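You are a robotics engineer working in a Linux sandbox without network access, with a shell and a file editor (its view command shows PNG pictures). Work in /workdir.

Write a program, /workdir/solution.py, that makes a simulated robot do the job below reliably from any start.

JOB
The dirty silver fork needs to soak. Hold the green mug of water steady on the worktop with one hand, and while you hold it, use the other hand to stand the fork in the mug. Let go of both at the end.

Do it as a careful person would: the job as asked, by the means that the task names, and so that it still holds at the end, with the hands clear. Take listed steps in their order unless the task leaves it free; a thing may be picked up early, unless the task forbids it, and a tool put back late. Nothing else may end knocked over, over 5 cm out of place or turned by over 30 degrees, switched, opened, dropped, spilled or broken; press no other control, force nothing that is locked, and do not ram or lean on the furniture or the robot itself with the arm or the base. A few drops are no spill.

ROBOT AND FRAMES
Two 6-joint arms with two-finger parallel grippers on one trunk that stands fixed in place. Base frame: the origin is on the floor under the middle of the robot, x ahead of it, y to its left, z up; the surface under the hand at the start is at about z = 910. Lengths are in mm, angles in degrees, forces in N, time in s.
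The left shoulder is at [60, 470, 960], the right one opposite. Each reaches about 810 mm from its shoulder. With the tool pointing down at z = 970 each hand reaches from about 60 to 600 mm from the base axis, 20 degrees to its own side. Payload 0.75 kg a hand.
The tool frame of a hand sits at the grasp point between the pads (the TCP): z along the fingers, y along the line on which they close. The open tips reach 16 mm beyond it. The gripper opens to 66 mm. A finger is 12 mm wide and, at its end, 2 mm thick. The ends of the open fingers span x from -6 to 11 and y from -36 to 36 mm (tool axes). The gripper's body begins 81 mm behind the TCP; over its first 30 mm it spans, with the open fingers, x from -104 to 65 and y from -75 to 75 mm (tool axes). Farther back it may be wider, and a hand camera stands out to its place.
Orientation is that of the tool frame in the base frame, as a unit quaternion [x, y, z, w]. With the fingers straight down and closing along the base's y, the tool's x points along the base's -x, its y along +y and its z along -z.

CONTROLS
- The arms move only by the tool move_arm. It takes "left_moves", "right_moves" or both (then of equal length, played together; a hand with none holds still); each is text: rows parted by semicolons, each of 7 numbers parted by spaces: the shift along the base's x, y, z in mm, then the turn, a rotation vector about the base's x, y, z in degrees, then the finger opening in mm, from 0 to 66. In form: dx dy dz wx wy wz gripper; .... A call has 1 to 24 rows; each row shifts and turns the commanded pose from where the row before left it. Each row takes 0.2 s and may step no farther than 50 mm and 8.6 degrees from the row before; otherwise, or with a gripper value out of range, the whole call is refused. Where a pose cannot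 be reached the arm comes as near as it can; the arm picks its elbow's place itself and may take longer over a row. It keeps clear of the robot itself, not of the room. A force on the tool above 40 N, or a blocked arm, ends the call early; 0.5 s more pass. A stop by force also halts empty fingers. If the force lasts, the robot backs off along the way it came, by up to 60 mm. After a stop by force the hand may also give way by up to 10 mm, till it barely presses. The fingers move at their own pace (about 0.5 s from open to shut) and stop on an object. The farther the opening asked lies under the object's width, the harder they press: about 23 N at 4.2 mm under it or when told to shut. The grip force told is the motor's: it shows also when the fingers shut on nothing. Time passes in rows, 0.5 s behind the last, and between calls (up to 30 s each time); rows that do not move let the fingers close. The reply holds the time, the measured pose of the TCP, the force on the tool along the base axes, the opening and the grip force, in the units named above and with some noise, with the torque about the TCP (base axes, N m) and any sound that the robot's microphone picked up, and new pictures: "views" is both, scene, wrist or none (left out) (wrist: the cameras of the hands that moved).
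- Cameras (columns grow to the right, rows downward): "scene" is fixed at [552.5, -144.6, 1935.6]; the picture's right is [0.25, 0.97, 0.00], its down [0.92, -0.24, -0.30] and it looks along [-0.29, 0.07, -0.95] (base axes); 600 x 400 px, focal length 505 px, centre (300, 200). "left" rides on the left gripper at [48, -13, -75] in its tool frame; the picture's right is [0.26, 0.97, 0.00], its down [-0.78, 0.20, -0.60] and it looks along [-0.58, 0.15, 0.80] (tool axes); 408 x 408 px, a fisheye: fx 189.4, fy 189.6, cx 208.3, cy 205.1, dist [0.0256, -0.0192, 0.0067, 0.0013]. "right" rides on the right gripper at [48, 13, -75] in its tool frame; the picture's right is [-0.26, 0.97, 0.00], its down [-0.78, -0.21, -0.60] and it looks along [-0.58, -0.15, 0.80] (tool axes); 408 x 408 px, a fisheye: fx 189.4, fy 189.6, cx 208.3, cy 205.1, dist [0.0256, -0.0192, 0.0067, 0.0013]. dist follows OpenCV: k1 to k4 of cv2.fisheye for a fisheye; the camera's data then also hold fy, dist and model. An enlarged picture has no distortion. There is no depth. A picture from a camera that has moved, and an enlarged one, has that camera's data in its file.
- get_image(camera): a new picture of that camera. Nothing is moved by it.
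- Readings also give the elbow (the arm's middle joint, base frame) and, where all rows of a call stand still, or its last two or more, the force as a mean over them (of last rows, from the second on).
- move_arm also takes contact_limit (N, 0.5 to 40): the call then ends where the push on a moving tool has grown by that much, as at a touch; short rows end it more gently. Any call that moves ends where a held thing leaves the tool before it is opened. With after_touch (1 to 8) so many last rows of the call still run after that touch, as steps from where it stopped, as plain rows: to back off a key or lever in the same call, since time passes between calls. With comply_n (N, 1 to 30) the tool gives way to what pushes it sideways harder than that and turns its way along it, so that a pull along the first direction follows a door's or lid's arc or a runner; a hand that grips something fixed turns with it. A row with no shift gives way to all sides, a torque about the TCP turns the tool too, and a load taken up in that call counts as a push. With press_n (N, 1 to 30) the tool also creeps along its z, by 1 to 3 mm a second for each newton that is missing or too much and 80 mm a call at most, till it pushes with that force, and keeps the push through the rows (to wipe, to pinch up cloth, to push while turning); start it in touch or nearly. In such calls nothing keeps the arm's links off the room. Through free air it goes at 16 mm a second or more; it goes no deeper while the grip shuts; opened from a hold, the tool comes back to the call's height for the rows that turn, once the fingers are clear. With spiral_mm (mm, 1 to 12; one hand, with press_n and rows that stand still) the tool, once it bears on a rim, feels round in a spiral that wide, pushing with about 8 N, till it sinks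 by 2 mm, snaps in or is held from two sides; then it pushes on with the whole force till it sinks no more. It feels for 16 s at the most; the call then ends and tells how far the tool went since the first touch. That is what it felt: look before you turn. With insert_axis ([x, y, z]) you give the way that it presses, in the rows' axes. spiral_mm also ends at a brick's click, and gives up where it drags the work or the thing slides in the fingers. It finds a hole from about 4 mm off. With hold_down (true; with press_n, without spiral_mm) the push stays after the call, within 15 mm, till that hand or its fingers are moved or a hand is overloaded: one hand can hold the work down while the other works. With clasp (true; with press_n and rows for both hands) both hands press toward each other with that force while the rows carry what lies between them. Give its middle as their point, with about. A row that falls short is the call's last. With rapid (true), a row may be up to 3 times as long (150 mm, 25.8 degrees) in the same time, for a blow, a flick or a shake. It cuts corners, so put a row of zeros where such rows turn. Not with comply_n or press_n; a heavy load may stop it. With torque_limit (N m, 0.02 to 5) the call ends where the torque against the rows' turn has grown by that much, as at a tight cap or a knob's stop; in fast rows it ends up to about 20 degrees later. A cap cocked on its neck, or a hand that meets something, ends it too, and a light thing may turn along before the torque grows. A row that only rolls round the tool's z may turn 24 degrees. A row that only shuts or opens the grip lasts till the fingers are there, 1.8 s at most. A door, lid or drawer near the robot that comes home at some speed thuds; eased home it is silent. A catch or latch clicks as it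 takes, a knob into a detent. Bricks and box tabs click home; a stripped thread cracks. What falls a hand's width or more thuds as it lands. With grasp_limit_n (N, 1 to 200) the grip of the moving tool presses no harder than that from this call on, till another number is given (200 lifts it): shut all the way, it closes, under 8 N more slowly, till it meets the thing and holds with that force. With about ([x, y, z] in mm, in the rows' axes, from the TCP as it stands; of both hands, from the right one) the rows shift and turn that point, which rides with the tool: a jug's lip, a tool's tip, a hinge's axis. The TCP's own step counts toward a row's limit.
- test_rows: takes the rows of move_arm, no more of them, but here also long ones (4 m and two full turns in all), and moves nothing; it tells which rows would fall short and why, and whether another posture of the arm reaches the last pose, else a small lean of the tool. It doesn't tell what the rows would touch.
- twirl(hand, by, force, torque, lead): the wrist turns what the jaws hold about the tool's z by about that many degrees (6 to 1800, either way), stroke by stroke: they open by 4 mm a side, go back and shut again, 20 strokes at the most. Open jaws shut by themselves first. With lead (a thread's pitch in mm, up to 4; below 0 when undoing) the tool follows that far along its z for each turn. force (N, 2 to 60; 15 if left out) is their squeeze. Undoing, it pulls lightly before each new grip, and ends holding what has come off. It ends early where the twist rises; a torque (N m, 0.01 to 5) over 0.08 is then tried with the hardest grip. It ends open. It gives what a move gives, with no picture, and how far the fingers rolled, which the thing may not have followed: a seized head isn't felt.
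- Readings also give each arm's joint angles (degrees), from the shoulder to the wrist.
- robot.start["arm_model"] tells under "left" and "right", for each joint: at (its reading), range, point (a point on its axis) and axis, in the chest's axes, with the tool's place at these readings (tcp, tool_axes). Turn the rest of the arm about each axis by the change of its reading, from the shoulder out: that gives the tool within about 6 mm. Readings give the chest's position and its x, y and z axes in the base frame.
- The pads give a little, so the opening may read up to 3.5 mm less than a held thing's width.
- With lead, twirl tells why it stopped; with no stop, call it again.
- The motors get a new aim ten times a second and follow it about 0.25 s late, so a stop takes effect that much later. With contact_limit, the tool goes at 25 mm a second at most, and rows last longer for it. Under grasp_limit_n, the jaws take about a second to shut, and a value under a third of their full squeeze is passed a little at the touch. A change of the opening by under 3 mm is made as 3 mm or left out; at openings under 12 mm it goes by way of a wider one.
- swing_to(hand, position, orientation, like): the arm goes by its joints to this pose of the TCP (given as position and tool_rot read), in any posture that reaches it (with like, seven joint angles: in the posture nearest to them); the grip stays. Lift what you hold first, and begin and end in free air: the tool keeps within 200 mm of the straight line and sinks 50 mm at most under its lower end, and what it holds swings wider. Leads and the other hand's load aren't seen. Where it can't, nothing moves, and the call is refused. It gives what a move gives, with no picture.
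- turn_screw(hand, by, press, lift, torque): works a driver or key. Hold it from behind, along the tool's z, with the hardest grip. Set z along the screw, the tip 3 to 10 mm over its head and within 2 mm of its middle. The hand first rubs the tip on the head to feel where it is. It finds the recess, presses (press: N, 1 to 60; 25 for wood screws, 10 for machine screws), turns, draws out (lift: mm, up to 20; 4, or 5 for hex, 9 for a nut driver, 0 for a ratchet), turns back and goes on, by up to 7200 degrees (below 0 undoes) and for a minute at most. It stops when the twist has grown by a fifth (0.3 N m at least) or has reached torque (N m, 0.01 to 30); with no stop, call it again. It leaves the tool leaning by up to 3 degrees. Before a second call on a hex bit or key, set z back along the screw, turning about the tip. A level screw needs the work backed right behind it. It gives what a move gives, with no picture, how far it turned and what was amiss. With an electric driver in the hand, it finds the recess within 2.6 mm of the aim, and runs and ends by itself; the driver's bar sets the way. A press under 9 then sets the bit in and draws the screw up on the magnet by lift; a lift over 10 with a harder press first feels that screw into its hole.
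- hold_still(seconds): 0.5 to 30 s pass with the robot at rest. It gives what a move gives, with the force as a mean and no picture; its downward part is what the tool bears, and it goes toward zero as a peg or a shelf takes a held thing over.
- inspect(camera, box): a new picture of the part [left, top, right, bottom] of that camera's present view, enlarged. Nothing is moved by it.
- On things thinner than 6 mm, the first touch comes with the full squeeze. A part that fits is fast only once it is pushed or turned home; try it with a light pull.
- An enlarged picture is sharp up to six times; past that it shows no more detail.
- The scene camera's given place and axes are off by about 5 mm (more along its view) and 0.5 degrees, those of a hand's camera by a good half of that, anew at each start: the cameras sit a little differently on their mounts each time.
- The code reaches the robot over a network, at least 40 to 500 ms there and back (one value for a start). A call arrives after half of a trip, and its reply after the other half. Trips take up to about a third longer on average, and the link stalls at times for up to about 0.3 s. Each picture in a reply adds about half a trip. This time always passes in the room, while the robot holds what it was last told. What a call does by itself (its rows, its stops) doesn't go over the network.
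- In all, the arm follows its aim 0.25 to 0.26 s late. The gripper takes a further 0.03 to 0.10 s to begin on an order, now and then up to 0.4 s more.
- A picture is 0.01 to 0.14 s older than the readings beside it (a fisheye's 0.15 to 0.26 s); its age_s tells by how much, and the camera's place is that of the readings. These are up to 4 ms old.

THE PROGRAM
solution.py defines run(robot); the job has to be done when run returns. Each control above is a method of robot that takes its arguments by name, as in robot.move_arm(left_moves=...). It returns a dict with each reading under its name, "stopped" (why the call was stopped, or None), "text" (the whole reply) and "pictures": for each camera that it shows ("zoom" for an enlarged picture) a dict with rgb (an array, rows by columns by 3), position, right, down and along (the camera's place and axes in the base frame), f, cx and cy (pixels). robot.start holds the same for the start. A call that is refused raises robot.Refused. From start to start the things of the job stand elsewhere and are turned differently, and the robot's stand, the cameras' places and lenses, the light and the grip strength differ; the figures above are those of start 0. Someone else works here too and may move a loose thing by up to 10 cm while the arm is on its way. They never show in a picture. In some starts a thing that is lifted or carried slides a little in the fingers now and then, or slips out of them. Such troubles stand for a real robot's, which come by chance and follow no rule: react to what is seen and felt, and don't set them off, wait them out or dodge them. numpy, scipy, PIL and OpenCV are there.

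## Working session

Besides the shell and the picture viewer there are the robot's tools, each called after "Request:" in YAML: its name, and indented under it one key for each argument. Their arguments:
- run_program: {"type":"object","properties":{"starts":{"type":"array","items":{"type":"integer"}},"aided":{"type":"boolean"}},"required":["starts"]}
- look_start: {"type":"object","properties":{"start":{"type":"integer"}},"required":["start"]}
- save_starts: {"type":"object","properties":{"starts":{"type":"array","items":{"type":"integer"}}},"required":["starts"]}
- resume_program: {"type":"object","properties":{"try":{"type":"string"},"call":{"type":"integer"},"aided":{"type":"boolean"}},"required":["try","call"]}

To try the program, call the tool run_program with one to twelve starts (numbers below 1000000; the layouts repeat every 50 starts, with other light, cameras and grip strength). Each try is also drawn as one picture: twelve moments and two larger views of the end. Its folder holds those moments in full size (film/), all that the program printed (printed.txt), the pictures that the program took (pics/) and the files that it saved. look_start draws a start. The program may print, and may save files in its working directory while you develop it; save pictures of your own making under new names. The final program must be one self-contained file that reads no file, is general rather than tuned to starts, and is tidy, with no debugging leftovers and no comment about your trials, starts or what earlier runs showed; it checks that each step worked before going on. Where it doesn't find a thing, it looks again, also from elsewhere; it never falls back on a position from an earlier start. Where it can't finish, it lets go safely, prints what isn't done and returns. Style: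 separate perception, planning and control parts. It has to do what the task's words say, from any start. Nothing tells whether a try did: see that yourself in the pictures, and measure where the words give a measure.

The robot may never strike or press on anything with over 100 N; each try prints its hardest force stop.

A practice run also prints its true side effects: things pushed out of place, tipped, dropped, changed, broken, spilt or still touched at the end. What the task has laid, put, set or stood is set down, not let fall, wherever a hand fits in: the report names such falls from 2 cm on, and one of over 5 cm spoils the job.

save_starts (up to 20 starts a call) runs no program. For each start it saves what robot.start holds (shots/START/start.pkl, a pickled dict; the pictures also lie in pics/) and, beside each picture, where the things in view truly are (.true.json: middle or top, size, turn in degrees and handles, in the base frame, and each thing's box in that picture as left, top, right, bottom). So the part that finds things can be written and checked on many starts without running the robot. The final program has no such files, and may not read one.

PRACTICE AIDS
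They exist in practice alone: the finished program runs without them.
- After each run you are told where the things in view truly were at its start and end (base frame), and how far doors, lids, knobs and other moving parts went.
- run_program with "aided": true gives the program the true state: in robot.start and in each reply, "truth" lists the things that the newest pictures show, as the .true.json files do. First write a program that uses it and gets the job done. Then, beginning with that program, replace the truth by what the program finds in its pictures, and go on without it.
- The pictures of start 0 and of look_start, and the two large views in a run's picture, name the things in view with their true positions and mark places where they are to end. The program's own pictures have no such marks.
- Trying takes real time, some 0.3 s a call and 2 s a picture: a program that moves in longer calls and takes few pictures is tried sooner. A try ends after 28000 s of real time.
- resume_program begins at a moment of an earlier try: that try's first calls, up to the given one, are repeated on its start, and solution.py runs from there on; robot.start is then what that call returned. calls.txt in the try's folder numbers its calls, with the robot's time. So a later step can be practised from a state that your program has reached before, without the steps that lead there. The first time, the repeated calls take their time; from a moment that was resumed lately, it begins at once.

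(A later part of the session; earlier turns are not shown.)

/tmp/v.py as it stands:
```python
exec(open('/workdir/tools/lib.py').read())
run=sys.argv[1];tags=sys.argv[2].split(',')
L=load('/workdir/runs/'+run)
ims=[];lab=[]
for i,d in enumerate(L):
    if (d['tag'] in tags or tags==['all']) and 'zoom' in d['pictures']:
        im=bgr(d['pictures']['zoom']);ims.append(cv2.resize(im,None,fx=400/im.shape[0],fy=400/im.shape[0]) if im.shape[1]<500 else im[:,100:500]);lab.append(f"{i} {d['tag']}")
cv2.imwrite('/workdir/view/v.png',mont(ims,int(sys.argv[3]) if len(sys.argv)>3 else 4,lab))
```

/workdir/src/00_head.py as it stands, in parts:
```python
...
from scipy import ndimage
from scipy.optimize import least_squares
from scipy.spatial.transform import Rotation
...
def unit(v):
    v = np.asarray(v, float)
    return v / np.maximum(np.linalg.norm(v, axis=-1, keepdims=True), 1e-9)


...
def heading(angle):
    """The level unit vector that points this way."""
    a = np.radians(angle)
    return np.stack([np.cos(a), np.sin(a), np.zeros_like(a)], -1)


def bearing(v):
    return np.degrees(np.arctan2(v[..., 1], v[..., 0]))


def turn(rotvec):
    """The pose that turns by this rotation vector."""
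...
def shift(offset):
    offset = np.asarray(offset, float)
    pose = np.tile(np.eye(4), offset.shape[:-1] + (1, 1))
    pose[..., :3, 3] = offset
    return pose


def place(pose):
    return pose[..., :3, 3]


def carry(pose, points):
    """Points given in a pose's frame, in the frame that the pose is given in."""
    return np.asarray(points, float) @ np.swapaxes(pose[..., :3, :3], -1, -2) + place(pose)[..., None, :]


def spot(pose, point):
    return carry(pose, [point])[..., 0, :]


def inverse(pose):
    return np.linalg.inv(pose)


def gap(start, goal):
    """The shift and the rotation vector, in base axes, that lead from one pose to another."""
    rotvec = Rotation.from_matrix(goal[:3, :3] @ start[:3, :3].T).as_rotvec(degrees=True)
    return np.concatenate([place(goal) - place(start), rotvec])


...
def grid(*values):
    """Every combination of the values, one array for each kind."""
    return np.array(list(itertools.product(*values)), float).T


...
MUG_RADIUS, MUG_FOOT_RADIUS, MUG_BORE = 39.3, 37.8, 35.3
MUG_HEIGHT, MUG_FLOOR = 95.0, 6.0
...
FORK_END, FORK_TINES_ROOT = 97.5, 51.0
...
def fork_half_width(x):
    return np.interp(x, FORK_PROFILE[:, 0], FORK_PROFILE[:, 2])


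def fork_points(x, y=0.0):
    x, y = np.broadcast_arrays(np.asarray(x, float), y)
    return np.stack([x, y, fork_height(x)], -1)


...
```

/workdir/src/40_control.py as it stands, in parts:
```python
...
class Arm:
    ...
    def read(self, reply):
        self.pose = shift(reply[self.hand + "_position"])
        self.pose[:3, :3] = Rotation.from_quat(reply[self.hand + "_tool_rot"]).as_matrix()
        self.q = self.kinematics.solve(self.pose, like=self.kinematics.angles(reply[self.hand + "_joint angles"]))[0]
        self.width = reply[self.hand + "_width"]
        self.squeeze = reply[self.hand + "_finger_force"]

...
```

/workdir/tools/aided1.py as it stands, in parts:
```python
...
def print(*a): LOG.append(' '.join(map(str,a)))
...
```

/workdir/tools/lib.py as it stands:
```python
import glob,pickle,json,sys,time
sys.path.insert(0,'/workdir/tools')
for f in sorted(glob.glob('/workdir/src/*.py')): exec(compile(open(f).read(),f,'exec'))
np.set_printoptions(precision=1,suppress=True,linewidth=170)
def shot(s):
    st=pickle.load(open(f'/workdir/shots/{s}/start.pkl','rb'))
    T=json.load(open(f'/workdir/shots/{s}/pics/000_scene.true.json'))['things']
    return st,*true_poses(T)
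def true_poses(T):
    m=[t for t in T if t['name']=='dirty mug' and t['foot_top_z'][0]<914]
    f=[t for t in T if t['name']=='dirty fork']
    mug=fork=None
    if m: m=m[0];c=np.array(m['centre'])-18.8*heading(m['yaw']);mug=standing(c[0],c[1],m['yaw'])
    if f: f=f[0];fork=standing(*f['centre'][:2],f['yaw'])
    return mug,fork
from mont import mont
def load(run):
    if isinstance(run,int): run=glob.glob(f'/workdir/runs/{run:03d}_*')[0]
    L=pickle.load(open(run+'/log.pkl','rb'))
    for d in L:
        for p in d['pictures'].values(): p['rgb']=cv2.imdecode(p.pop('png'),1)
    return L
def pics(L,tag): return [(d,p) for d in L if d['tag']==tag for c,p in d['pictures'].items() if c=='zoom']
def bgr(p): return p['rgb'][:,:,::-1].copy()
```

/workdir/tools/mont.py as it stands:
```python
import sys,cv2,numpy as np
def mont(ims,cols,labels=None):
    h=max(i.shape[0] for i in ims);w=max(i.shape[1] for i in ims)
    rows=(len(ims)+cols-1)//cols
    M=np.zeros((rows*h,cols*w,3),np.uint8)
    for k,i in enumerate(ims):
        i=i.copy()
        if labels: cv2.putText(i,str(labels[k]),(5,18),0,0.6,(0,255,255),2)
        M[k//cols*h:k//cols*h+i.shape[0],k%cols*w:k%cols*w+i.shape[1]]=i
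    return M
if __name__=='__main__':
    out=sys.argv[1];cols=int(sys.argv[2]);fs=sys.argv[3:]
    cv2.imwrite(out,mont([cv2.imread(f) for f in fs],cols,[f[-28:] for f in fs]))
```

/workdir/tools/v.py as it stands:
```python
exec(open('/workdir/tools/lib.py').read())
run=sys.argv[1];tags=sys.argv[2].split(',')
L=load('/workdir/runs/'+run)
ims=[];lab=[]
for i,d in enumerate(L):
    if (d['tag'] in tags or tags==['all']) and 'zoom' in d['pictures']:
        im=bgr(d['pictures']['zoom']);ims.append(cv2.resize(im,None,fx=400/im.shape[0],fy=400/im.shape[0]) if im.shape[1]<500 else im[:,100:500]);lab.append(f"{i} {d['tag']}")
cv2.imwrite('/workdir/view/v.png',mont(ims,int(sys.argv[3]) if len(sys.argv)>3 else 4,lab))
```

```bash
cd /workdir && python3 tools/v.py 011_start5 pre_fork,near_fork,lifted 6 && python3 -c "
import cv2
a=cv2.imread('/workdir/view/v.png');cv2.imwrite('/workdir/view/v5.png',a[:800,:1200])" && python3 tools/v.py 011_start7 all 4; grep -c . runs/011_start7/calls.txt; python3 - <<'E'
exec(open('/workdir/tools/lib.py').read())
L=load('/workdir/runs/011_start7')
for i,d in enumerate(L):
    if d['call']=='move_arm' and d['tag'] in('down','floor','approach',''): print(i,d['tag'],list(d['kw'])[0],d['right_width'],d['right_position'],d['right_force'],d['left_force'],d['stopped'],[(k,v) for k,v in d.items() if 'sound' in k or 'heard' in k])
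E
```

```text
60
1  left_moves 66.0 [277.4, -85.6, 1155.5] [3.8, 5.6, 5.2] [12.6, -1.9, 10.8] None []
2  right_moves 66.0 [291.3, -470.2, 1145.3] [11.9, 1.6, 11.1] [9.2, -0.2, 5.5] None []
6  right_moves 66.0 [471.4, -98.7, 984.1] [-17.4, -16.4, -5.5] [8.1, -0.2, 4.6] None []
7  right_moves 66.0 [474.4, -98.7, 989.7] [-11.7, -9.2, -8.2] [6.9, -0.3, 3.5] None []
10  right_moves 34.0 [485.3, -87.7, 941.7] [3.2, 0.7, 6.4] [5.9, 0.2, 2.7] None []
24  left_moves 8.8 [473.8, 125.1, 1168.2] [-2.6, -2.1, -2.7] [-23.2, 3.9, -5.0] None []
25  left_moves 8.8 [474.5, 124.5, 1168.7] [-2.7, -6.5, -3.2] [-22.4, 4.7, -4.6] None []
31 approach left_moves 8.8 [474.1, 124.4, 1170.4] [-1.1, -2.6, -3.2] [24.9, -4.1, 3.3] None []
34  left_moves 8.8 [474.2, 124.1, 1171.6] [-0.2, -1.8, -2.7] [10.1, -7.3, 18.4] None []
35  left_moves 8.8 [474.1, 124.1, 1172.1] [0.0, -0.8, -3.0] [-10.4, -5.4, 16.6] None []
36  left_moves 8.8 [474.0, 124.1, 1172.4] [0.0, -0.4, -1.6] [-16.6, -5.9, 20.1] None []
43 down right_moves 8.3 [472.6, 115.3, 1129.8] [8.9, 8.0, 19.3] [-13.7, -4.2, 19.0] None []
44 down right_moves 0.0 [462.6, 130.0, 1041.9] [-2.8, -3.6, 1.3] [-0.2, -1.5, 2.1] stopped in row 8 (right hand): the held thing left the tool; the commanded pose is now the measured one []
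45 floor right_moves 0.0 [462.1, 129.2, 1044.5] [3.2, 5.6, 9.0] [1.3, -3.2, 1.4] None []
55  left_moves 34.0 [425.5, 94.5, 1036.0] [9.9, 16.4, -5.9] [11.0, -4.0, 3.0] None []
56  left_moves 34.0 [425.2, 94.3, 1036.5] [7.6, 13.9, -4.1] [-3.5, -0.8, -8.6] None []
57  left_moves 34.0 [425.1, 94.2, 1036.8] [6.8, 11.8, -4.6] [1.6, -0.1, 5.8] None []
58  left_moves 34.0 [425.0, 94.1, 1037.1] [6.8, 11.8, -4.8] [2.8, 0.1, 6.0] None []
```

View /workdir/view/v5.png

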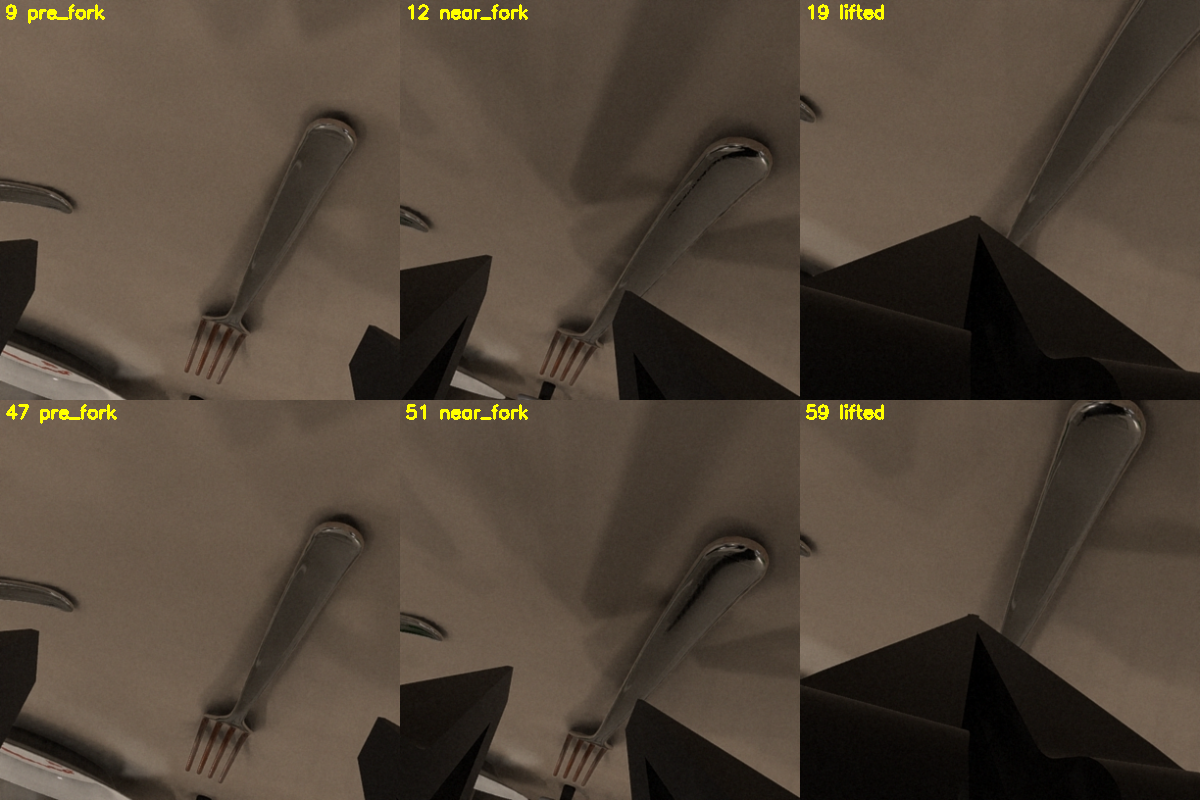

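View /workdir/view/v.png

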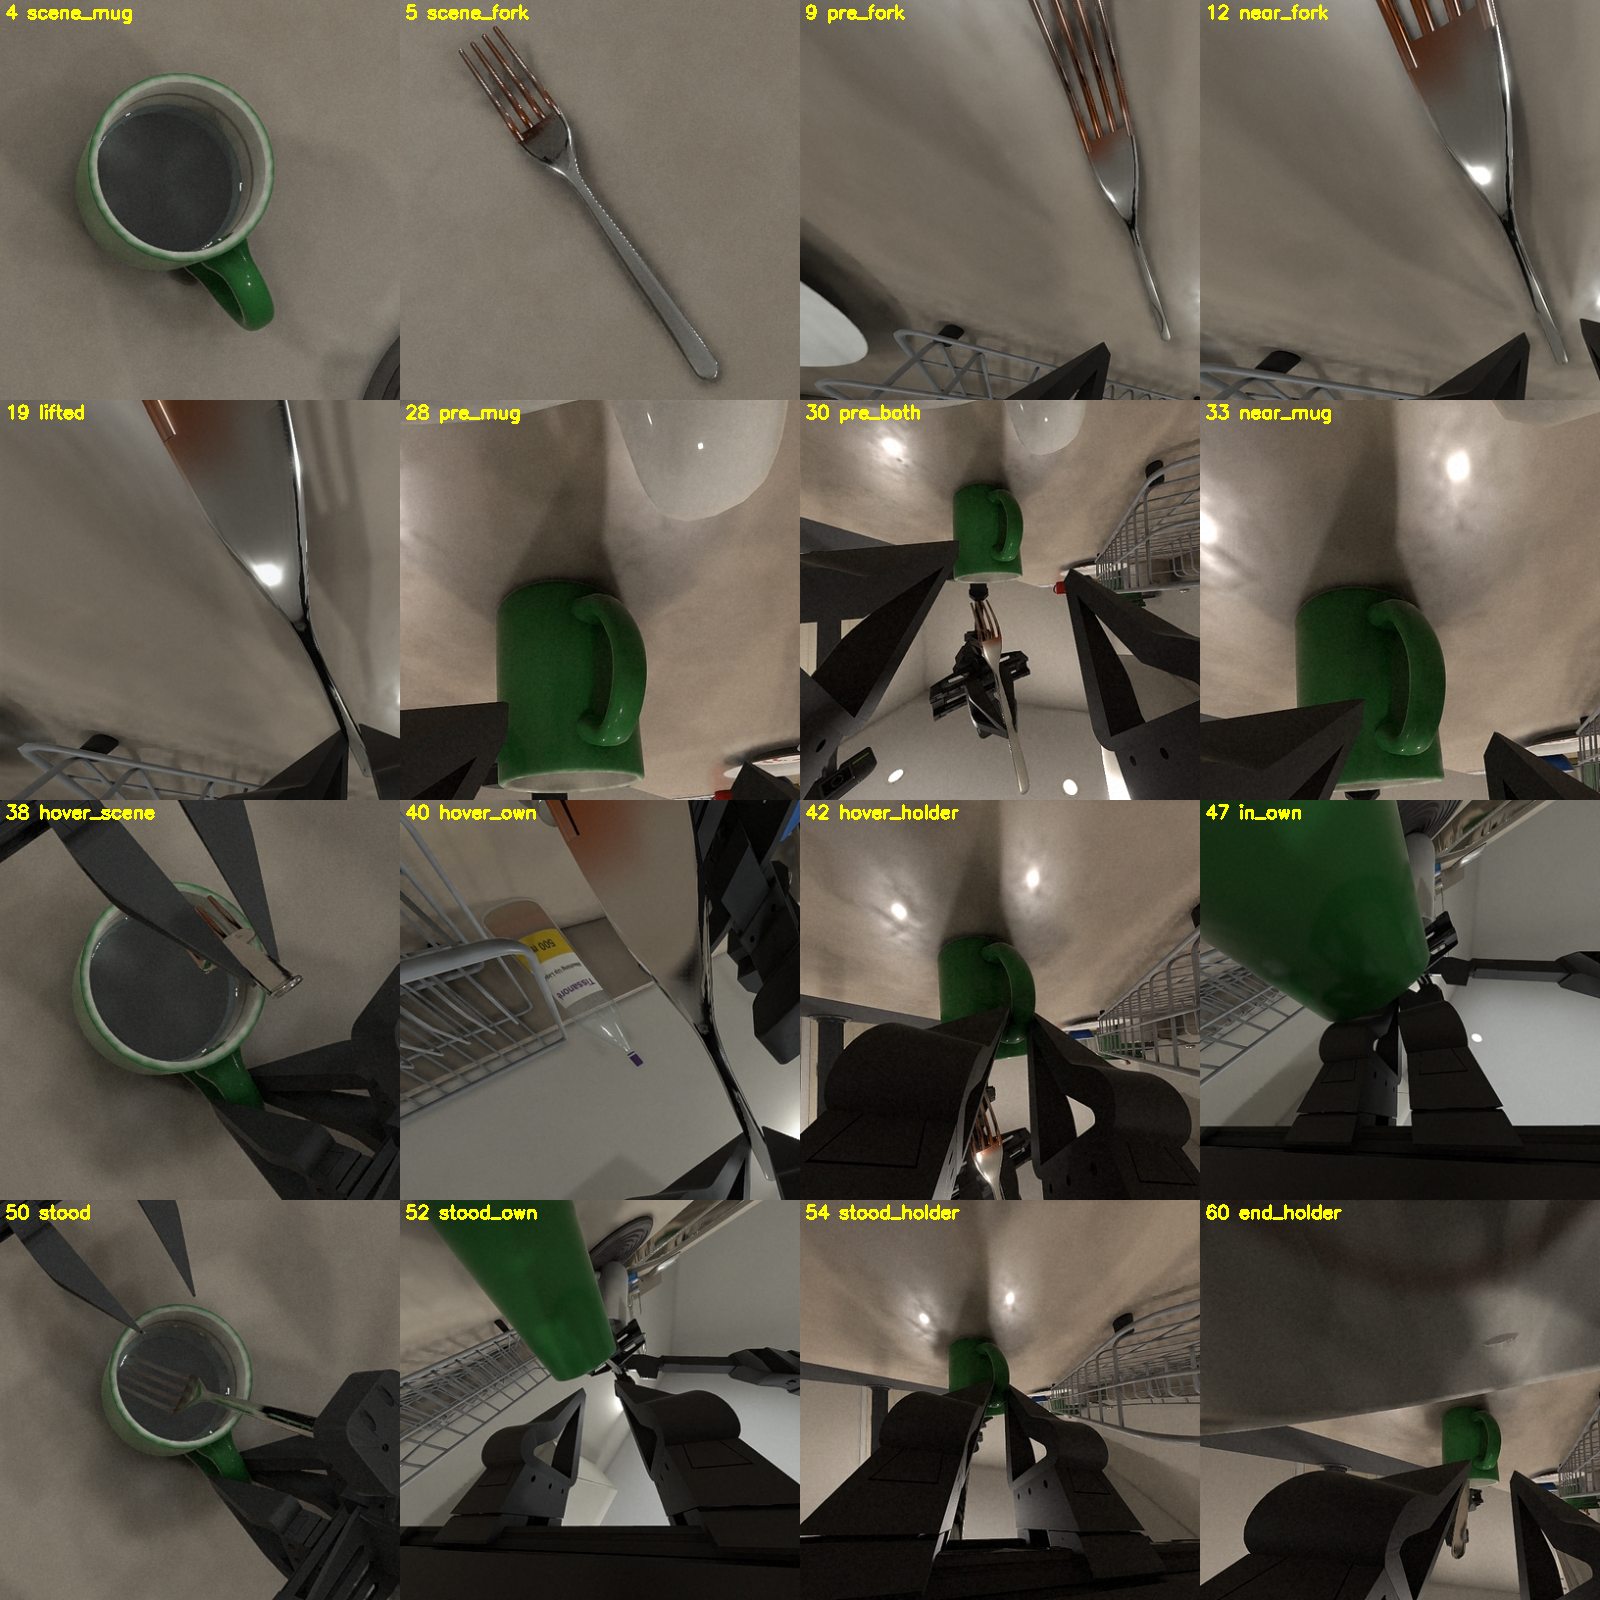

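```bash
cd /workdir && cat > tools/v2.py <<'E'
exec(open('/workdir/tools/lib.py').read())
tags=sys.argv[1].split(',');ims=[];lab=[]
for run in sys.argv[2:]:
    L=load('/workdir/runs/'+run)
    for t in tags:
        P=pics(L,t)
        if not P: ims.append(np.zeros((400,400,3),np.uint8));lab.append('');continue
        im=bgr(P[-1][1]);ims.append(cv2.resize(im,None,fx=400/im.shape[0],fy=400/im.shape[0]) if im.shape[1]<500 else im[:,100:500]);lab.append(f"{run[4:]} {t}")
cv2.imwrite('/workdir/view/v.png',mont(ims,len(tags),lab))
E
python3 tools/v2.py pre_both,hover_scene,hover_own,hover_holder 011_start0 011_start3 011_start4 011_start6
```

```text
(no output)
```

View /workdir/view/v.png

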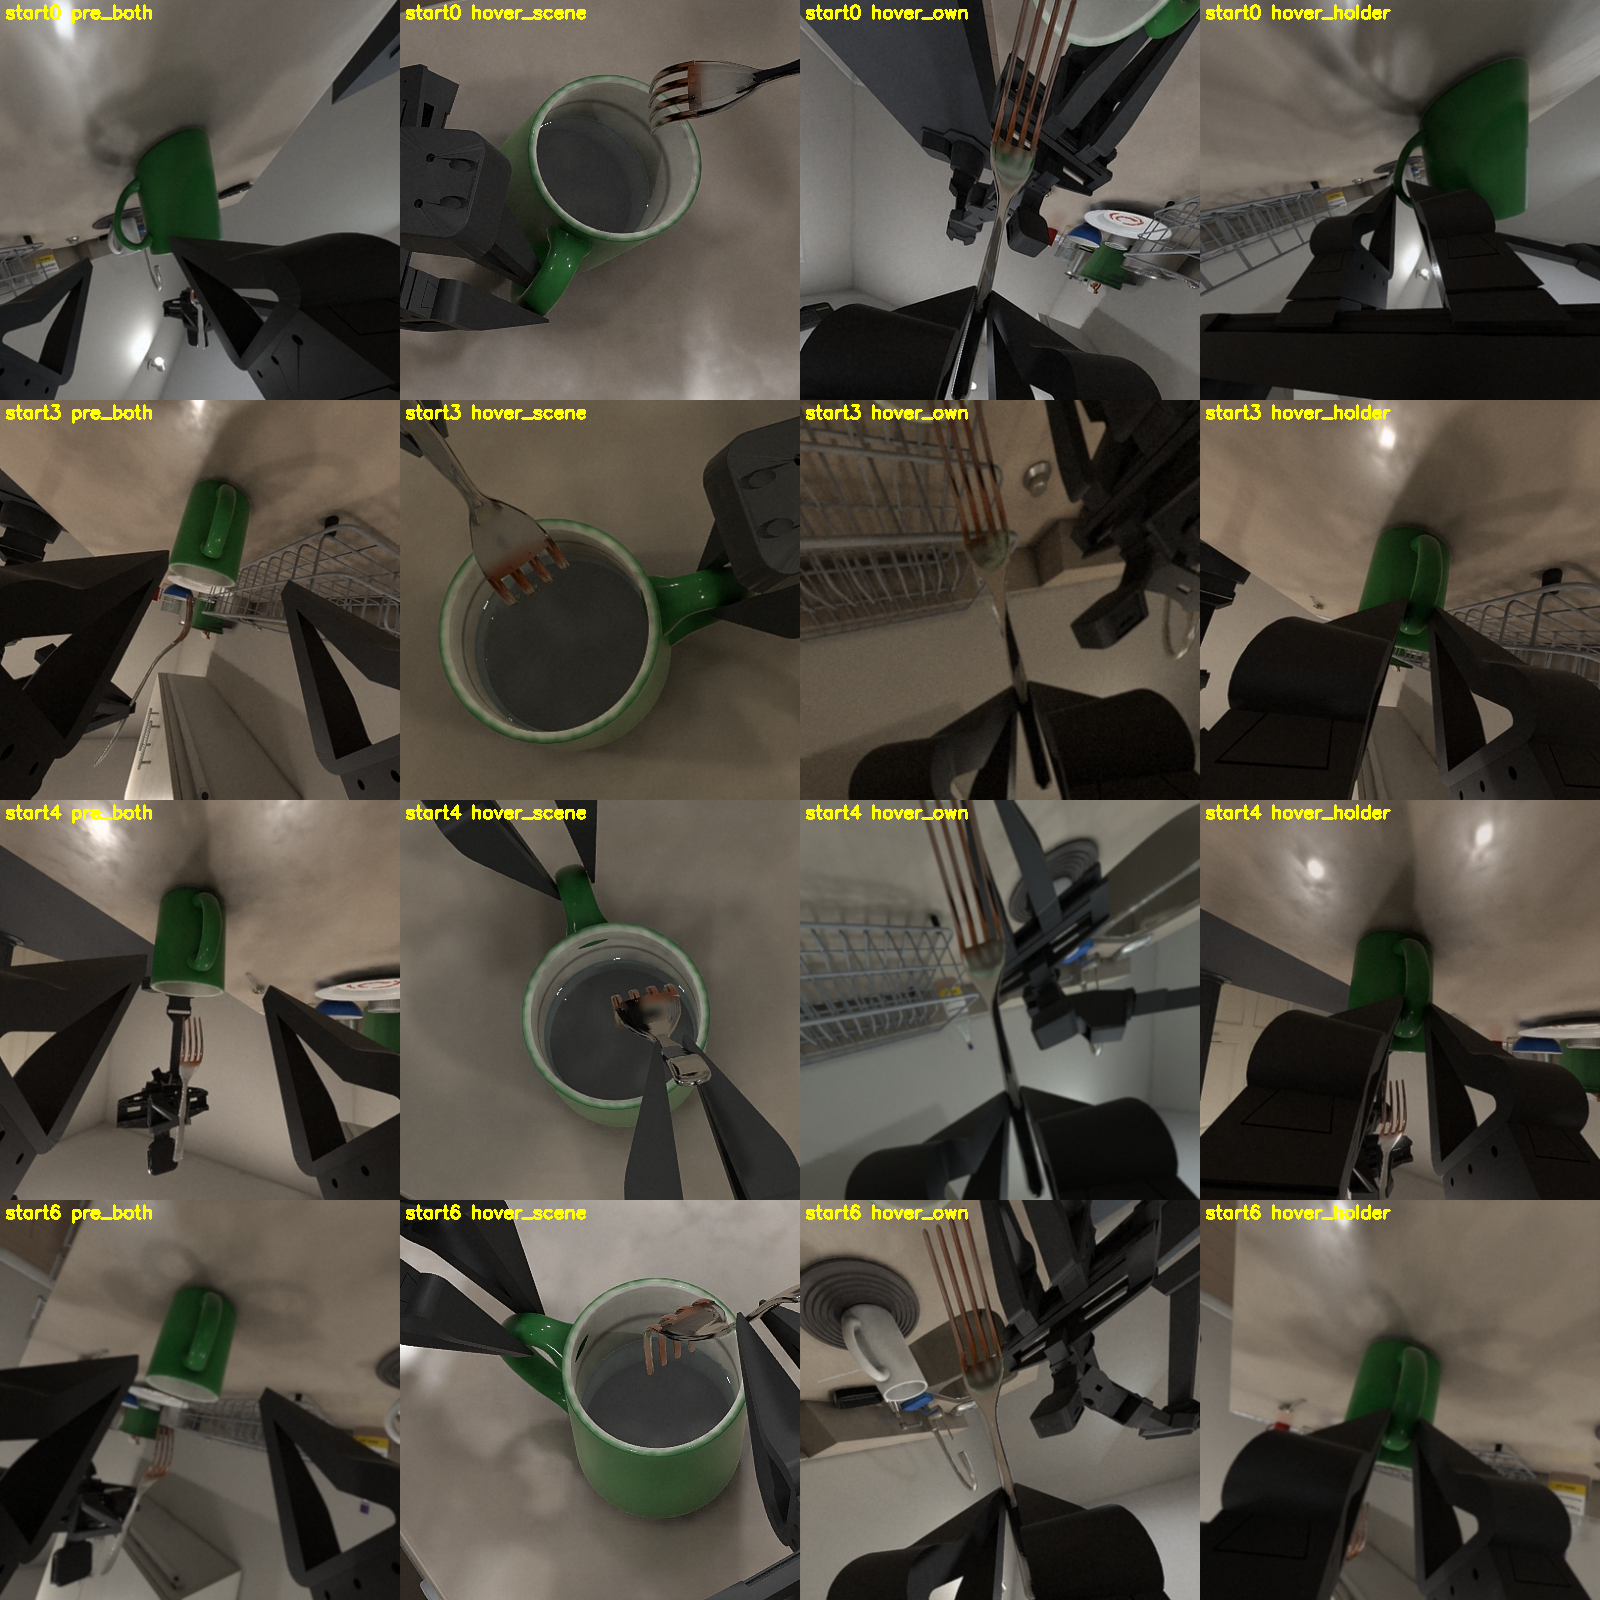

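```bash
cd /workdir
cat > /tmp/f.py <<'E'
exec(open('/workdir/tools/lib.py').read())
ims=[]
for run,tag in (('011_start3','scene_mug'),('011_start7','scene_mug'),('011_start3','hover_scene'),('011_start6','pre_both'),('011_start5','pre_fork'),('011_start4','hover_own'),('011_start3','hover_own'),('011_start6','scene_fork')):
    p=pics(load('/workdir/runs/'+run),tag)[-1][1];im=p['rgb'];im=im[:400,100:500] if im.shape[1]>500 else im[:400,:400]
    l=np.log(cv2.GaussianBlur(im.astype(np.float32),(0,0),1)+10);a=l[...,0]-l[...,1];g=l[...,1]-np.maximum(l[...,0],l[...,2])
    ims+=[im[...,::-1].copy(),np.dstack([np.zeros_like(a),np.clip((g+0.02)/0.15,0,1)*255,np.clip((a-0.1)/0.3,0,1)*255]).astype(np.uint8)]
    print(run,tag,np.percentile(a,[1,25,50,75,99,99.8]).round(2).tolist(),p['f'])
cv2.imwrite('/workdir/view/v.png',mont(ims,4))
E
python3 /tmp/f.py
```

```text
011_start3 scene_mug [-0.67, 0.04, 0.1, 0.11, 0.12, 0.13] 2555.8
011_start7 scene_mug [-0.68, 0.04, 0.06, 0.06, 0.08, 0.08] 1962.5
011_start3 hover_scene [-0.63, 0.04, 0.1, 0.11, 0.26, 0.5] 2555.8
011_start6 pre_both [-0.69, 0.04, 0.07, 0.09, 0.17, 0.21] 203.9
011_start5 pre_fork [0.07, 0.14, 0.15, 0.15, 0.19, 0.33] 521.7
011_start4 hover_own [-0.06, -0.02, -0.0, 0.03, 0.19, 0.32] 174.8
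011_start3 hover_own [0.03, 0.09, 0.11, 0.15, 0.32, 0.46] 171.6
011_start6 scene_fork [0.02, 0.07, 0.08, 0.08, 0.31, 0.5] 2616.6
```

View /workdir/view/v.png

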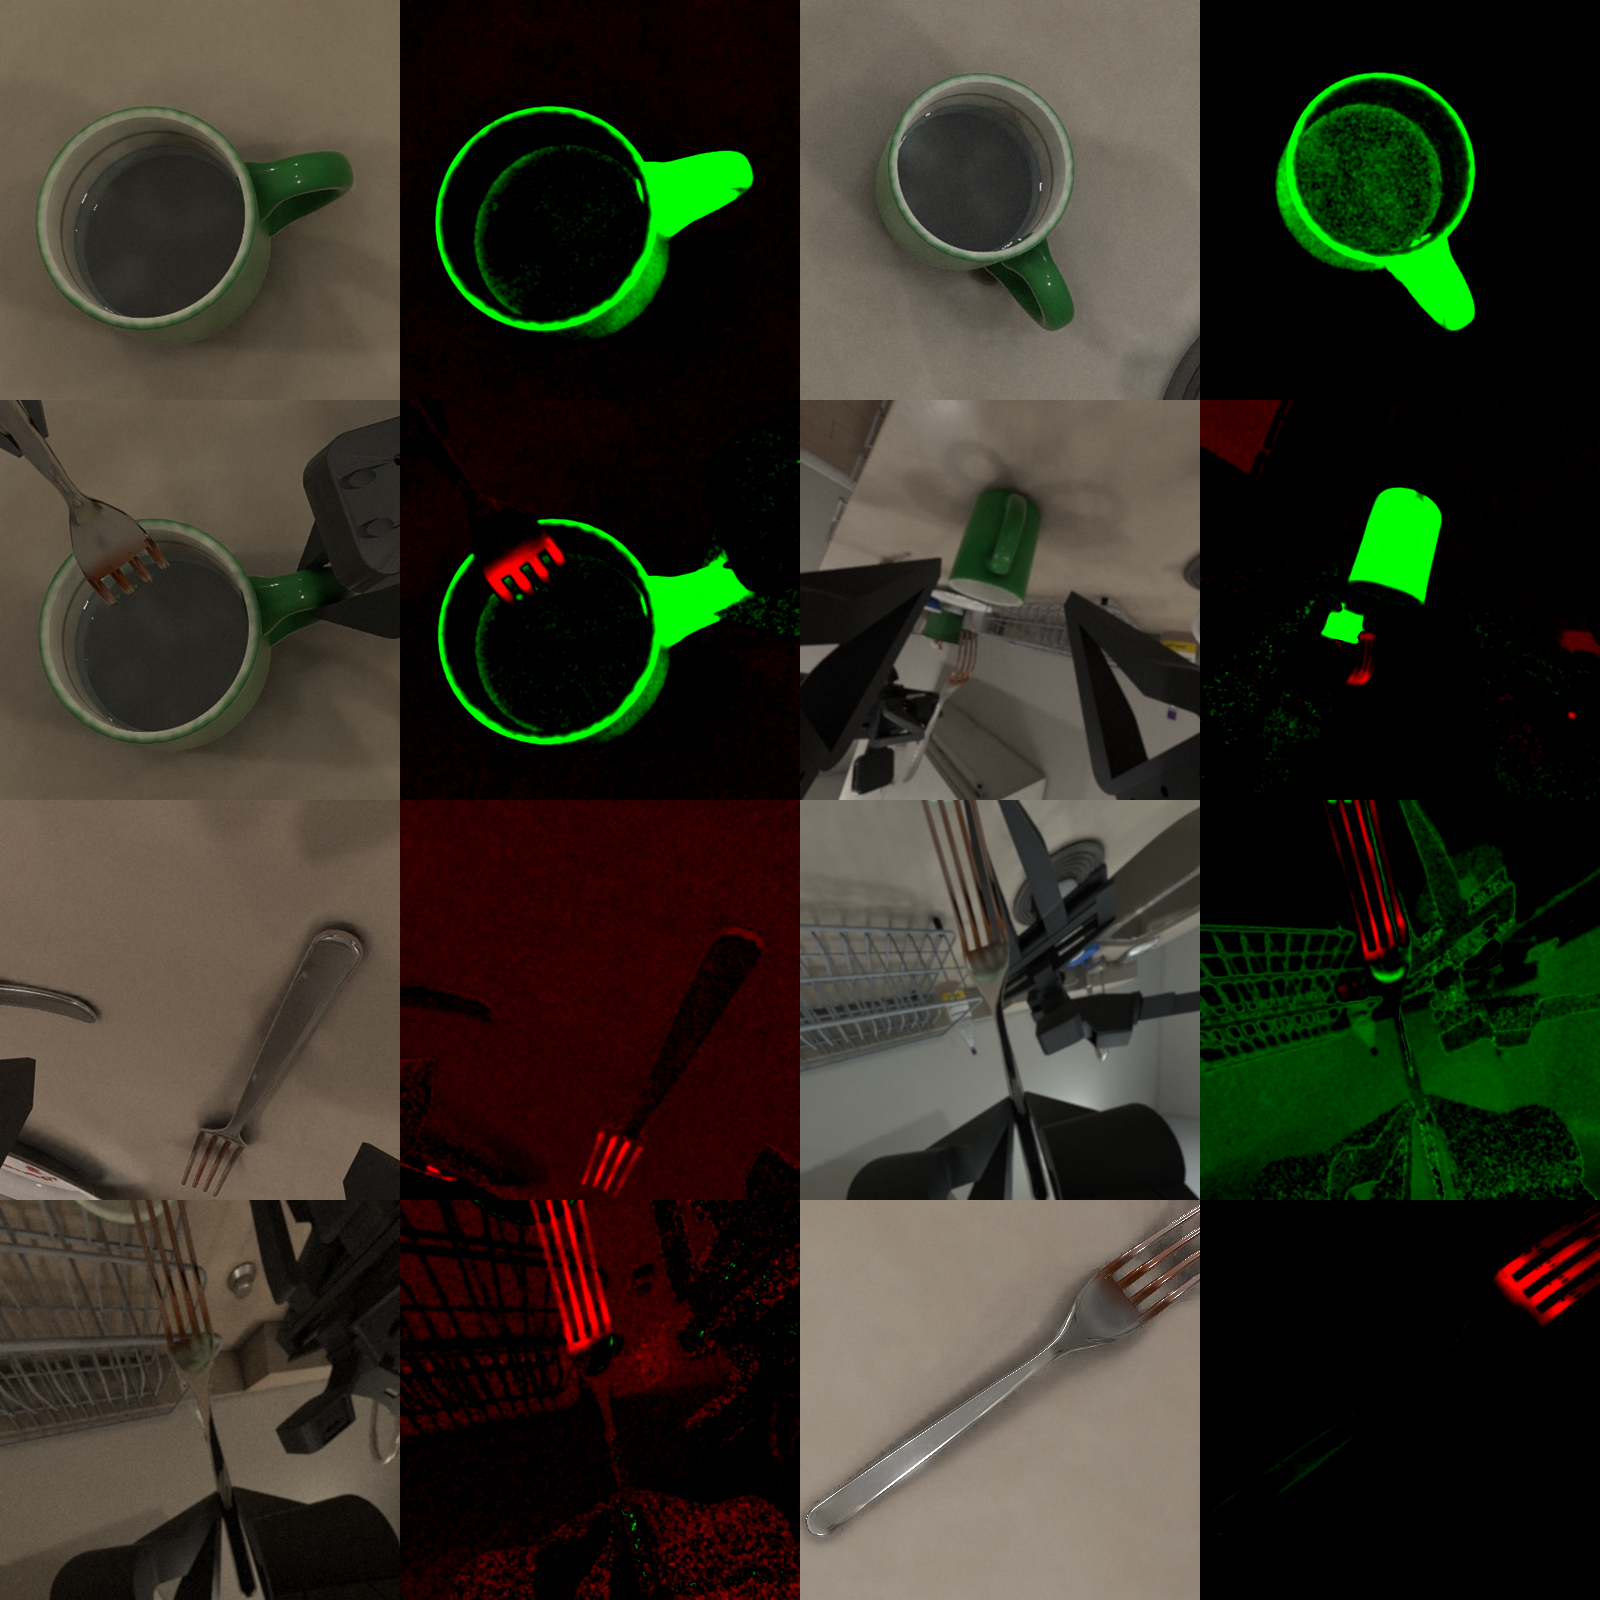

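```bash
cd /workdir && cat > src/10_see.py <<'E'
# ======================================================================================
# Perception
# ======================================================================================

def blur(image, sigma):
    return cv2.GaussianBlur(image, (0, 0), sigma, borderType=cv2.BORDER_REPLICATE)


def slopes(image, sigma):
    """How much the image changes over sigma pixels, to the right and downward."""
    smooth = blur(image, sigma)
    return [cv2.Sobel(smooth, -1, *way, scale=sigma / 8) for way in ((1, 0), (0, 1))]


def peaks(image, sigma):
    """By how much the image stands out from what is round it."""
    return blur(image, sigma) - blur(image, 3 * sigma)


class View:
    """A picture with its camera."""

    def __init__(self, picture):
        self.eye = np.array(picture["position"], float)
        self.axes = np.array([picture["right"], picture["down"], picture["along"]], float)
        self.focal = np.array([picture["f"], picture.get("fy", picture["f"])], float)
        self.centre = np.array([picture["cx"], picture["cy"]], float)
        self.dist = picture.get("dist")
        self.size = np.array(picture["rgb"].shape[1::-1])
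        red, green, blue = cv2.split(np.log(blur(picture["rgb"].astype(np.float32), 0.7) + 10))
        self.light, self.redness, self.warmth = (red + green + blue) / 3, red - green, red - blue
        self.green = np.clip((green - np.maximum(red, blue) - 0.02) / 0.2, 0, 1)

    def pixels(self, points):
        local = ((np.asarray(points) - self.eye) @ self.axes.T).astype(np.float32)
        across, along = local[..., :2], local[..., 2:]
        if self.dist is None:
            across = across / np.maximum(along, 1e-3)
        else:
            radius = np.maximum(np.hypot(across[..., :1], across[..., 1:]), 1e-6)
            angle = np.arctan2(radius, along)
            across = across / radius * angle * np.polyval([*self.dist[::-1], 1], np.minimum(angle, 1.5) ** 2)
        return (across * self.focal + self.centre).astype(np.float32)

    def shows(self, points):
        pixels = self.pixels(points)
        inside = np.all((pixels > 1) & (pixels < self.size - 2), -1)
        return inside if self.dist is None else inside & (np.linalg.norm(pixels - self.centre, axis=-1) < 0.52 * self.size[0])

    def scale(self, point):
        """Pixels to a mm at this point."""
        side = unit(np.cross(point - self.eye, self.axes[1]))
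        return float(np.linalg.norm(self.pixels(point + side) - self.pixels(point)))

    def directions(self, points, ways):
        """How these ways from the points run in the picture, as complex numbers of length 1."""
        return unit(self.pixels(points + 0.5 * ways) - self.pixels(points)) @ [1, 1j]

    def sample(self, image, points):
        """The image's values at a table of points; 0 outside it."""
        return cv2.remap(image, self.pixels(points), None, cv2.INTER_LINEAR)

    def box(self, points):
        """The part of the picture that holds the points, or None if hardly any of them is in it."""
        if self.shows(points).mean() < 0.2:
            return None
        pixels = np.clip(self.pixels(points), 0, self.size)
        low = np.minimum(pixels.min(0), self.size - 24)
        return [int(v) for v in (*low, *np.maximum(pixels.max(0), low + 24))]


class ForkSigns:
    """What tells of the fork in a view: its edges, the red-brown dirt on its tines, its grey handle."""

    TINES = np.array([-10.3, -3.45, 3.45, 10.3])
    DIRT = fork_points(74.0)

    def __init__(self, view, near, grey=0.15):
        self.view, self.scale, self.grey = view, view.scale(near), grey
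        gx, gy = slopes(view.light, max(0.35 * self.scale, 0.8))
        self.edges = np.dstack([gx * gx - gy * gy, 2 * gx * gy]) / (gx * gx + gy * gy + 0.02 ** 2)[..., None]
        self.dirt = np.clip(view.redness, 0.06, 0.42) / 0.1
        self.dull = np.clip(view.warmth, 0.0, 0.35) / -0.04

    def image(self, fuzz):
        sigma = max(fuzz * self.scale, 0.6)
        return np.dstack([blur(self.edges, sigma) * (1 + 0.4 * max(sigma - 1, 0)),
                          peaks(self.dirt, max(sigma, 1.2 * self.scale)), peaks(self.dull, max(sigma, 2.5 * self.scale))])

    def marks(self, pose):
        """Points on the fork, and the weight of each of the image's layers at them."""
        x, side = grid(np.r_[-96.5, -95:20:5.0, 20:51:2.5], (-1, 1))
        outline = fork_points(x, side * fork_half_width(x))
        ways = fork_points(x + 1, side * fork_half_width(x + 1)) - outline
        x, y = grid(np.arange(52, 97, 5.5), self.TINES)
        tines, rising = fork_points(x, y), fork_points(x + 1, y) - fork_points(x, y)
        lines = np.concatenate([outline, [fork_points(-FORK_END)], tines + 1.2 * Y, tines - 1.2 * Y])
        ways = np.concatenate([ways, [Y], rising, rising])
        share = np.r_[np.full(len(outline), 0.75 / len(outline)), 0.05, np.full(2 * len(tines), 0.1 / len(tines))]
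        turned = -share * self.view.directions(carry(pose, lines), ways @ pose[:3, :3].T) ** 2
        clean, handle = fork_points(*grid((33, 38), (-6, 0, 6))), fork_points(np.arange(-92, 42, 7.0))
        weights = block_diag(np.column_stack([turned.real, turned.imag]),
                             np.r_[np.full(len(tines), 0.8 / len(tines)), np.full(len(clean), -0.2 / len(clean))][:, None],
                             np.full((len(handle), 1), self.grey / len(handle)))
        return np.concatenate([lines, tines, clean, handle]), weights


class MugSigns:
    """What tells of the mug's body in a view: the outline of its green wall and the green line round its rim."""

    def __init__(self, view, near):
        self.view, self.scale = view, view.scale(near)

    def image(self, fuzz):
        sigma = max(fuzz * self.scale, 0.7)
        line = 3 * peaks(self.view.green, max(sigma, 1.2 * self.scale))
        return np.dstack([*(2.5 * slope for slope in slopes(self.view.green, sigma)), line])

    def marks(self, pose):
        eye = spot(inverse(pose), self.view.eye)
        toward, half = bearing(eye), np.degrees(np.arccos(MUG_RADIUS / max(np.hypot(*eye[:2]), MUG_RADIUS + 1)))
        near, far = heading(toward + half * np.linspace(-1, 1, 24)), heading(toward + np.linspace(half, 360 - half, 24))
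        rises = np.linspace(8, MUG_HEIGHT - 4, 16)[:, None] * Z
        top = (MUG_HEIGHT - 0.5) * Z
        left, right = (MUG_RADIUS * near[k] + rises for k in (0, -1))
        # Each stretch of the outline runs with the green on its right in the picture.
        stretches = [left, MUG_FOOT_RADIUS * near[::-1] + Z, right[::-1], (MUG_RADIUS - 1) * near + top]
        lines = np.concatenate([(s[1:] + s[:-1]) / 2 for s in stretches])
        ways = np.concatenate([np.diff(s, axis=0) for s in stretches])
        seen = carry(pose, lines)
        lengths = np.linalg.norm(np.cross(ways, unit(lines - eye)), axis=1)
        inward = 1j * self.view.directions(seen, unit(ways) @ pose[:3, :3].T) * lengths
        ring = (MUG_RADIUS - 0.8) * far + top
        open_top = np.clip((eye[2] - MUG_HEIGHT) / np.hypot(*eye[:2]) - 0.2, 0, 1)
        weights = block_diag(np.column_stack([inward.real, inward.imag]),
                             np.full((len(ring), 1), open_top * np.radians(360 - 2 * half) * MUG_RADIUS / len(ring)))
        return np.concatenate([lines, ring]), weights / np.linalg.norm(weights, axis=1).sum()


def match(signs, image, marks, poses):
    """How well the picture agrees with the thing at each of the poses, for each layer of the image."""
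    points, weights = marks
    return (signs.view.sample(image, carry(poses, points)) * weights).sum(1)


def fit(signs, poser, spread, fuzzes=(4, 4, 2.5, 2.5, 1.5, 1.5, 1, 1, 0.6, 0.6, 0.6), first=3000):
    """The pose at which a thing agrees best with a picture, and how well it does for each layer.

    poser makes poses of rows of numbers, which are expected to lie about 0 with this spread."""
    random = np.random.default_rng(0)
    spread = np.asarray(spread, float)
    tried, best, images = 1.2 * random.normal(size=(first, len(spread))), np.zeros((1, len(spread))), {}
    for fuzz in fuzzes:
        if fuzz not in images:
            images[fuzz] = signs.image(fuzz)
        layers = match(signs, images[fuzz], signs.marks(poser(best[:1] * spread)[0]), poser(tried * spread))
        order = np.argsort(0.006 * (tried ** 2).sum(1) - layers.sum(1))[:40]
        best = tried[order]
        a, b, c = best[random.integers(len(best), size=(3, 700))]
        tried = np.concatenate([best, a + 0.5 * (b - c) + 0.03 * fuzz * random.normal(size=a.shape)])
    return poser(best[:8].mean(0, keepdims=True) * spread)[0], layers[order[0]]


def near_pose(pose, pivot=(0.0, 0.0, 0.0)):
    """A poser for shifts along, and turns about, a pose's own axes."""
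    return lambda rows: pose @ shift(pivot + rows[:, :3]) @ turn(rows[:, 3:]) @ shift(-np.asarray(pivot))


E
sed -i 's/^from scipy.optimize import least_squares/from scipy.linalg import block_diag/' src/00_head.py
cat >> tools/lib.py <<'E'
def draw(view_pic,pts,col=(0,255,255),im=None,r=1):
    im=bgr(view_pic) if im is None else im
    for u in View(view_pic).pixels(pts):
        if np.all(np.abs(u)<5000): cv2.circle(im,(int(round(u[0]*4)),int(round(u[1]*4))),r*4,col,-1,cv2.LINE_AA,2)
    return im
def sq(im): return cv2.resize(im,(400,400)) if im.shape[1]<500 else cv2.resize(im,(400,267))
def tfork(T):
    f=[t for t in T if t['name']=='dirty fork'];return f[0] if f else None
E
cat > /tmp/t1.py <<'E'
exec(open('/workdir/tools/lib.py').read())
np.set_printoptions(precision=2)
ims=[];lab=[]
for run in sorted(glob.glob('/workdir/runs/011_*'))+['/workdir/runs/008_start1']:
    L=load(run)
    for tag in ('scene_fork','pre_fork','near_fork'):
        d,p=pics(L,tag)[-1];mug,fork=true_poses(d['truth']);v=View(p)
        if fork is None: print('no truth');continue
        t=time.time();S=ForkSigns(v,place(fork))
        pose,sc=fit(S,near_pose(fork),(12,12,0.01,0.01,0.01,4) if tag=='scene_fork' else (14,14,5,2.5,2.5,5))
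        print(run[-10:],tag,gap(fork,pose),sc[:2].sum().round(2),sc[2:],round(S.scale,1),round(time.time()-t,2))
        ims.append(sq(draw(p,carry(pose,S.marks(pose)[0][:-26]))));lab.append(run[-6:]+tag)
cv2.imwrite('/workdir/view/v.png',mont(ims[:20],5,lab))
E
python3 /tmp/t1.py
```

```text
011_start0 scene_fork [ 0.5  -6.28  0.    0.    0.   -0.25] 0.65 [0.43 0.2 ] 1.9 0.31
011_start0 pre_fork [-0.33 -4.84  3.56 -1.4  -0.83 -1.67] 0.67 [0.54 0.15] 1.6 0.22
011_start0 near_fork [-0.15 -1.86  6.63 -0.55  0.67 -1.83] 0.65 [0.6  0.15] 1.6 0.24
011_start3 scene_fork [ 0.16 -4.99  0.    0.    0.   -0.27] 0.83 [0.64 0.17] 3.4 0.33
011_start3 pre_fork [ 1.47 -1.96 -3.1  -1.83  0.18 -0.28] 0.69 [0.55 0.18] 1.6 0.22
011_start3 near_fork [ 2.26 -0.12 -2.01 -2.17  1.04  0.23] 0.7 [0.61 0.17] 1.6 0.22
011_start4 scene_fork [2.78 3.46 0.   0.   0.   0.09] 0.62 [0.45 0.17] 2.0 0.27
011_start4 pre_fork [ 0.76  9.31 -0.52 -0.38 -0.56  3.47] 0.61 [0.42 0.17] 1.6 0.22
011_start4 near_fork [ 0.64  8.75 -2.76  0.02 -2.15  3.06] 0.62 [0.41 0.16] 1.6 0.23
011_start5 scene_fork [-9.49  0.4  -0.    0.    0.   -0.3 ] 0.62 [0.53 0.19] 2.0 0.28
011_start5 pre_fork [24.48 19.75 -8.82  2.59 -0.1   1.67] 0.66 [0.28 0.07] 2.8 0.25
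011_start5 near_fork [ 25.8   15.23 -10.24   2.23  -0.89   1.14] 0.56 [0.19 0.06] 2.9 0.25
011_start6 scene_fork [ 9.77  4.78 -0.   -0.    0.    0.44] 0.79 [0.46 0.16] 2.9 0.29
011_start6 pre_fork [ 3.37  3.19  0.24 -3.43 -0.35  3.28] 0.64 [0.5  0.17] 1.5 0.21
011_start6 near_fork [ 1.67  4.83  1.11 -3.56  0.86  3.5 ] 0.64 [0.5  0.18] 1.7 0.21
011_start7 scene_fork [ 6.2   1.53 -0.    0.    0.    0.76] 0.65 [0.51 0.16] 2.1 0.29
011_start7 pre_fork [ 1.93 -2.7  -1.97  0.14  0.36  0.17] 0.55 [0.42 0.11] 1.4 0.21
011_start7 near_fork [ 2.21 -5.71  0.08 -0.55 -2.76 -0.48] 0.57 [0.08 0.1 ] 2.1 0.24
008_start1 scene_fork [ 2.64 -6.57  0.    0.   -0.   -0.14] 0.81 [0.55 0.1 ] 3.1 0.31
008_start1 pre_fork [-1.73 -3.89 -1.51 -3.42 -0.49  1.03] 0.66 [0.53 0.19] 1.6 0.21
008_start1 near_fork [-0.9  -1.54 -2.42 -2.7  -0.81  1.26] 0.66 [0.57 0.19] 1.6 0.2
```

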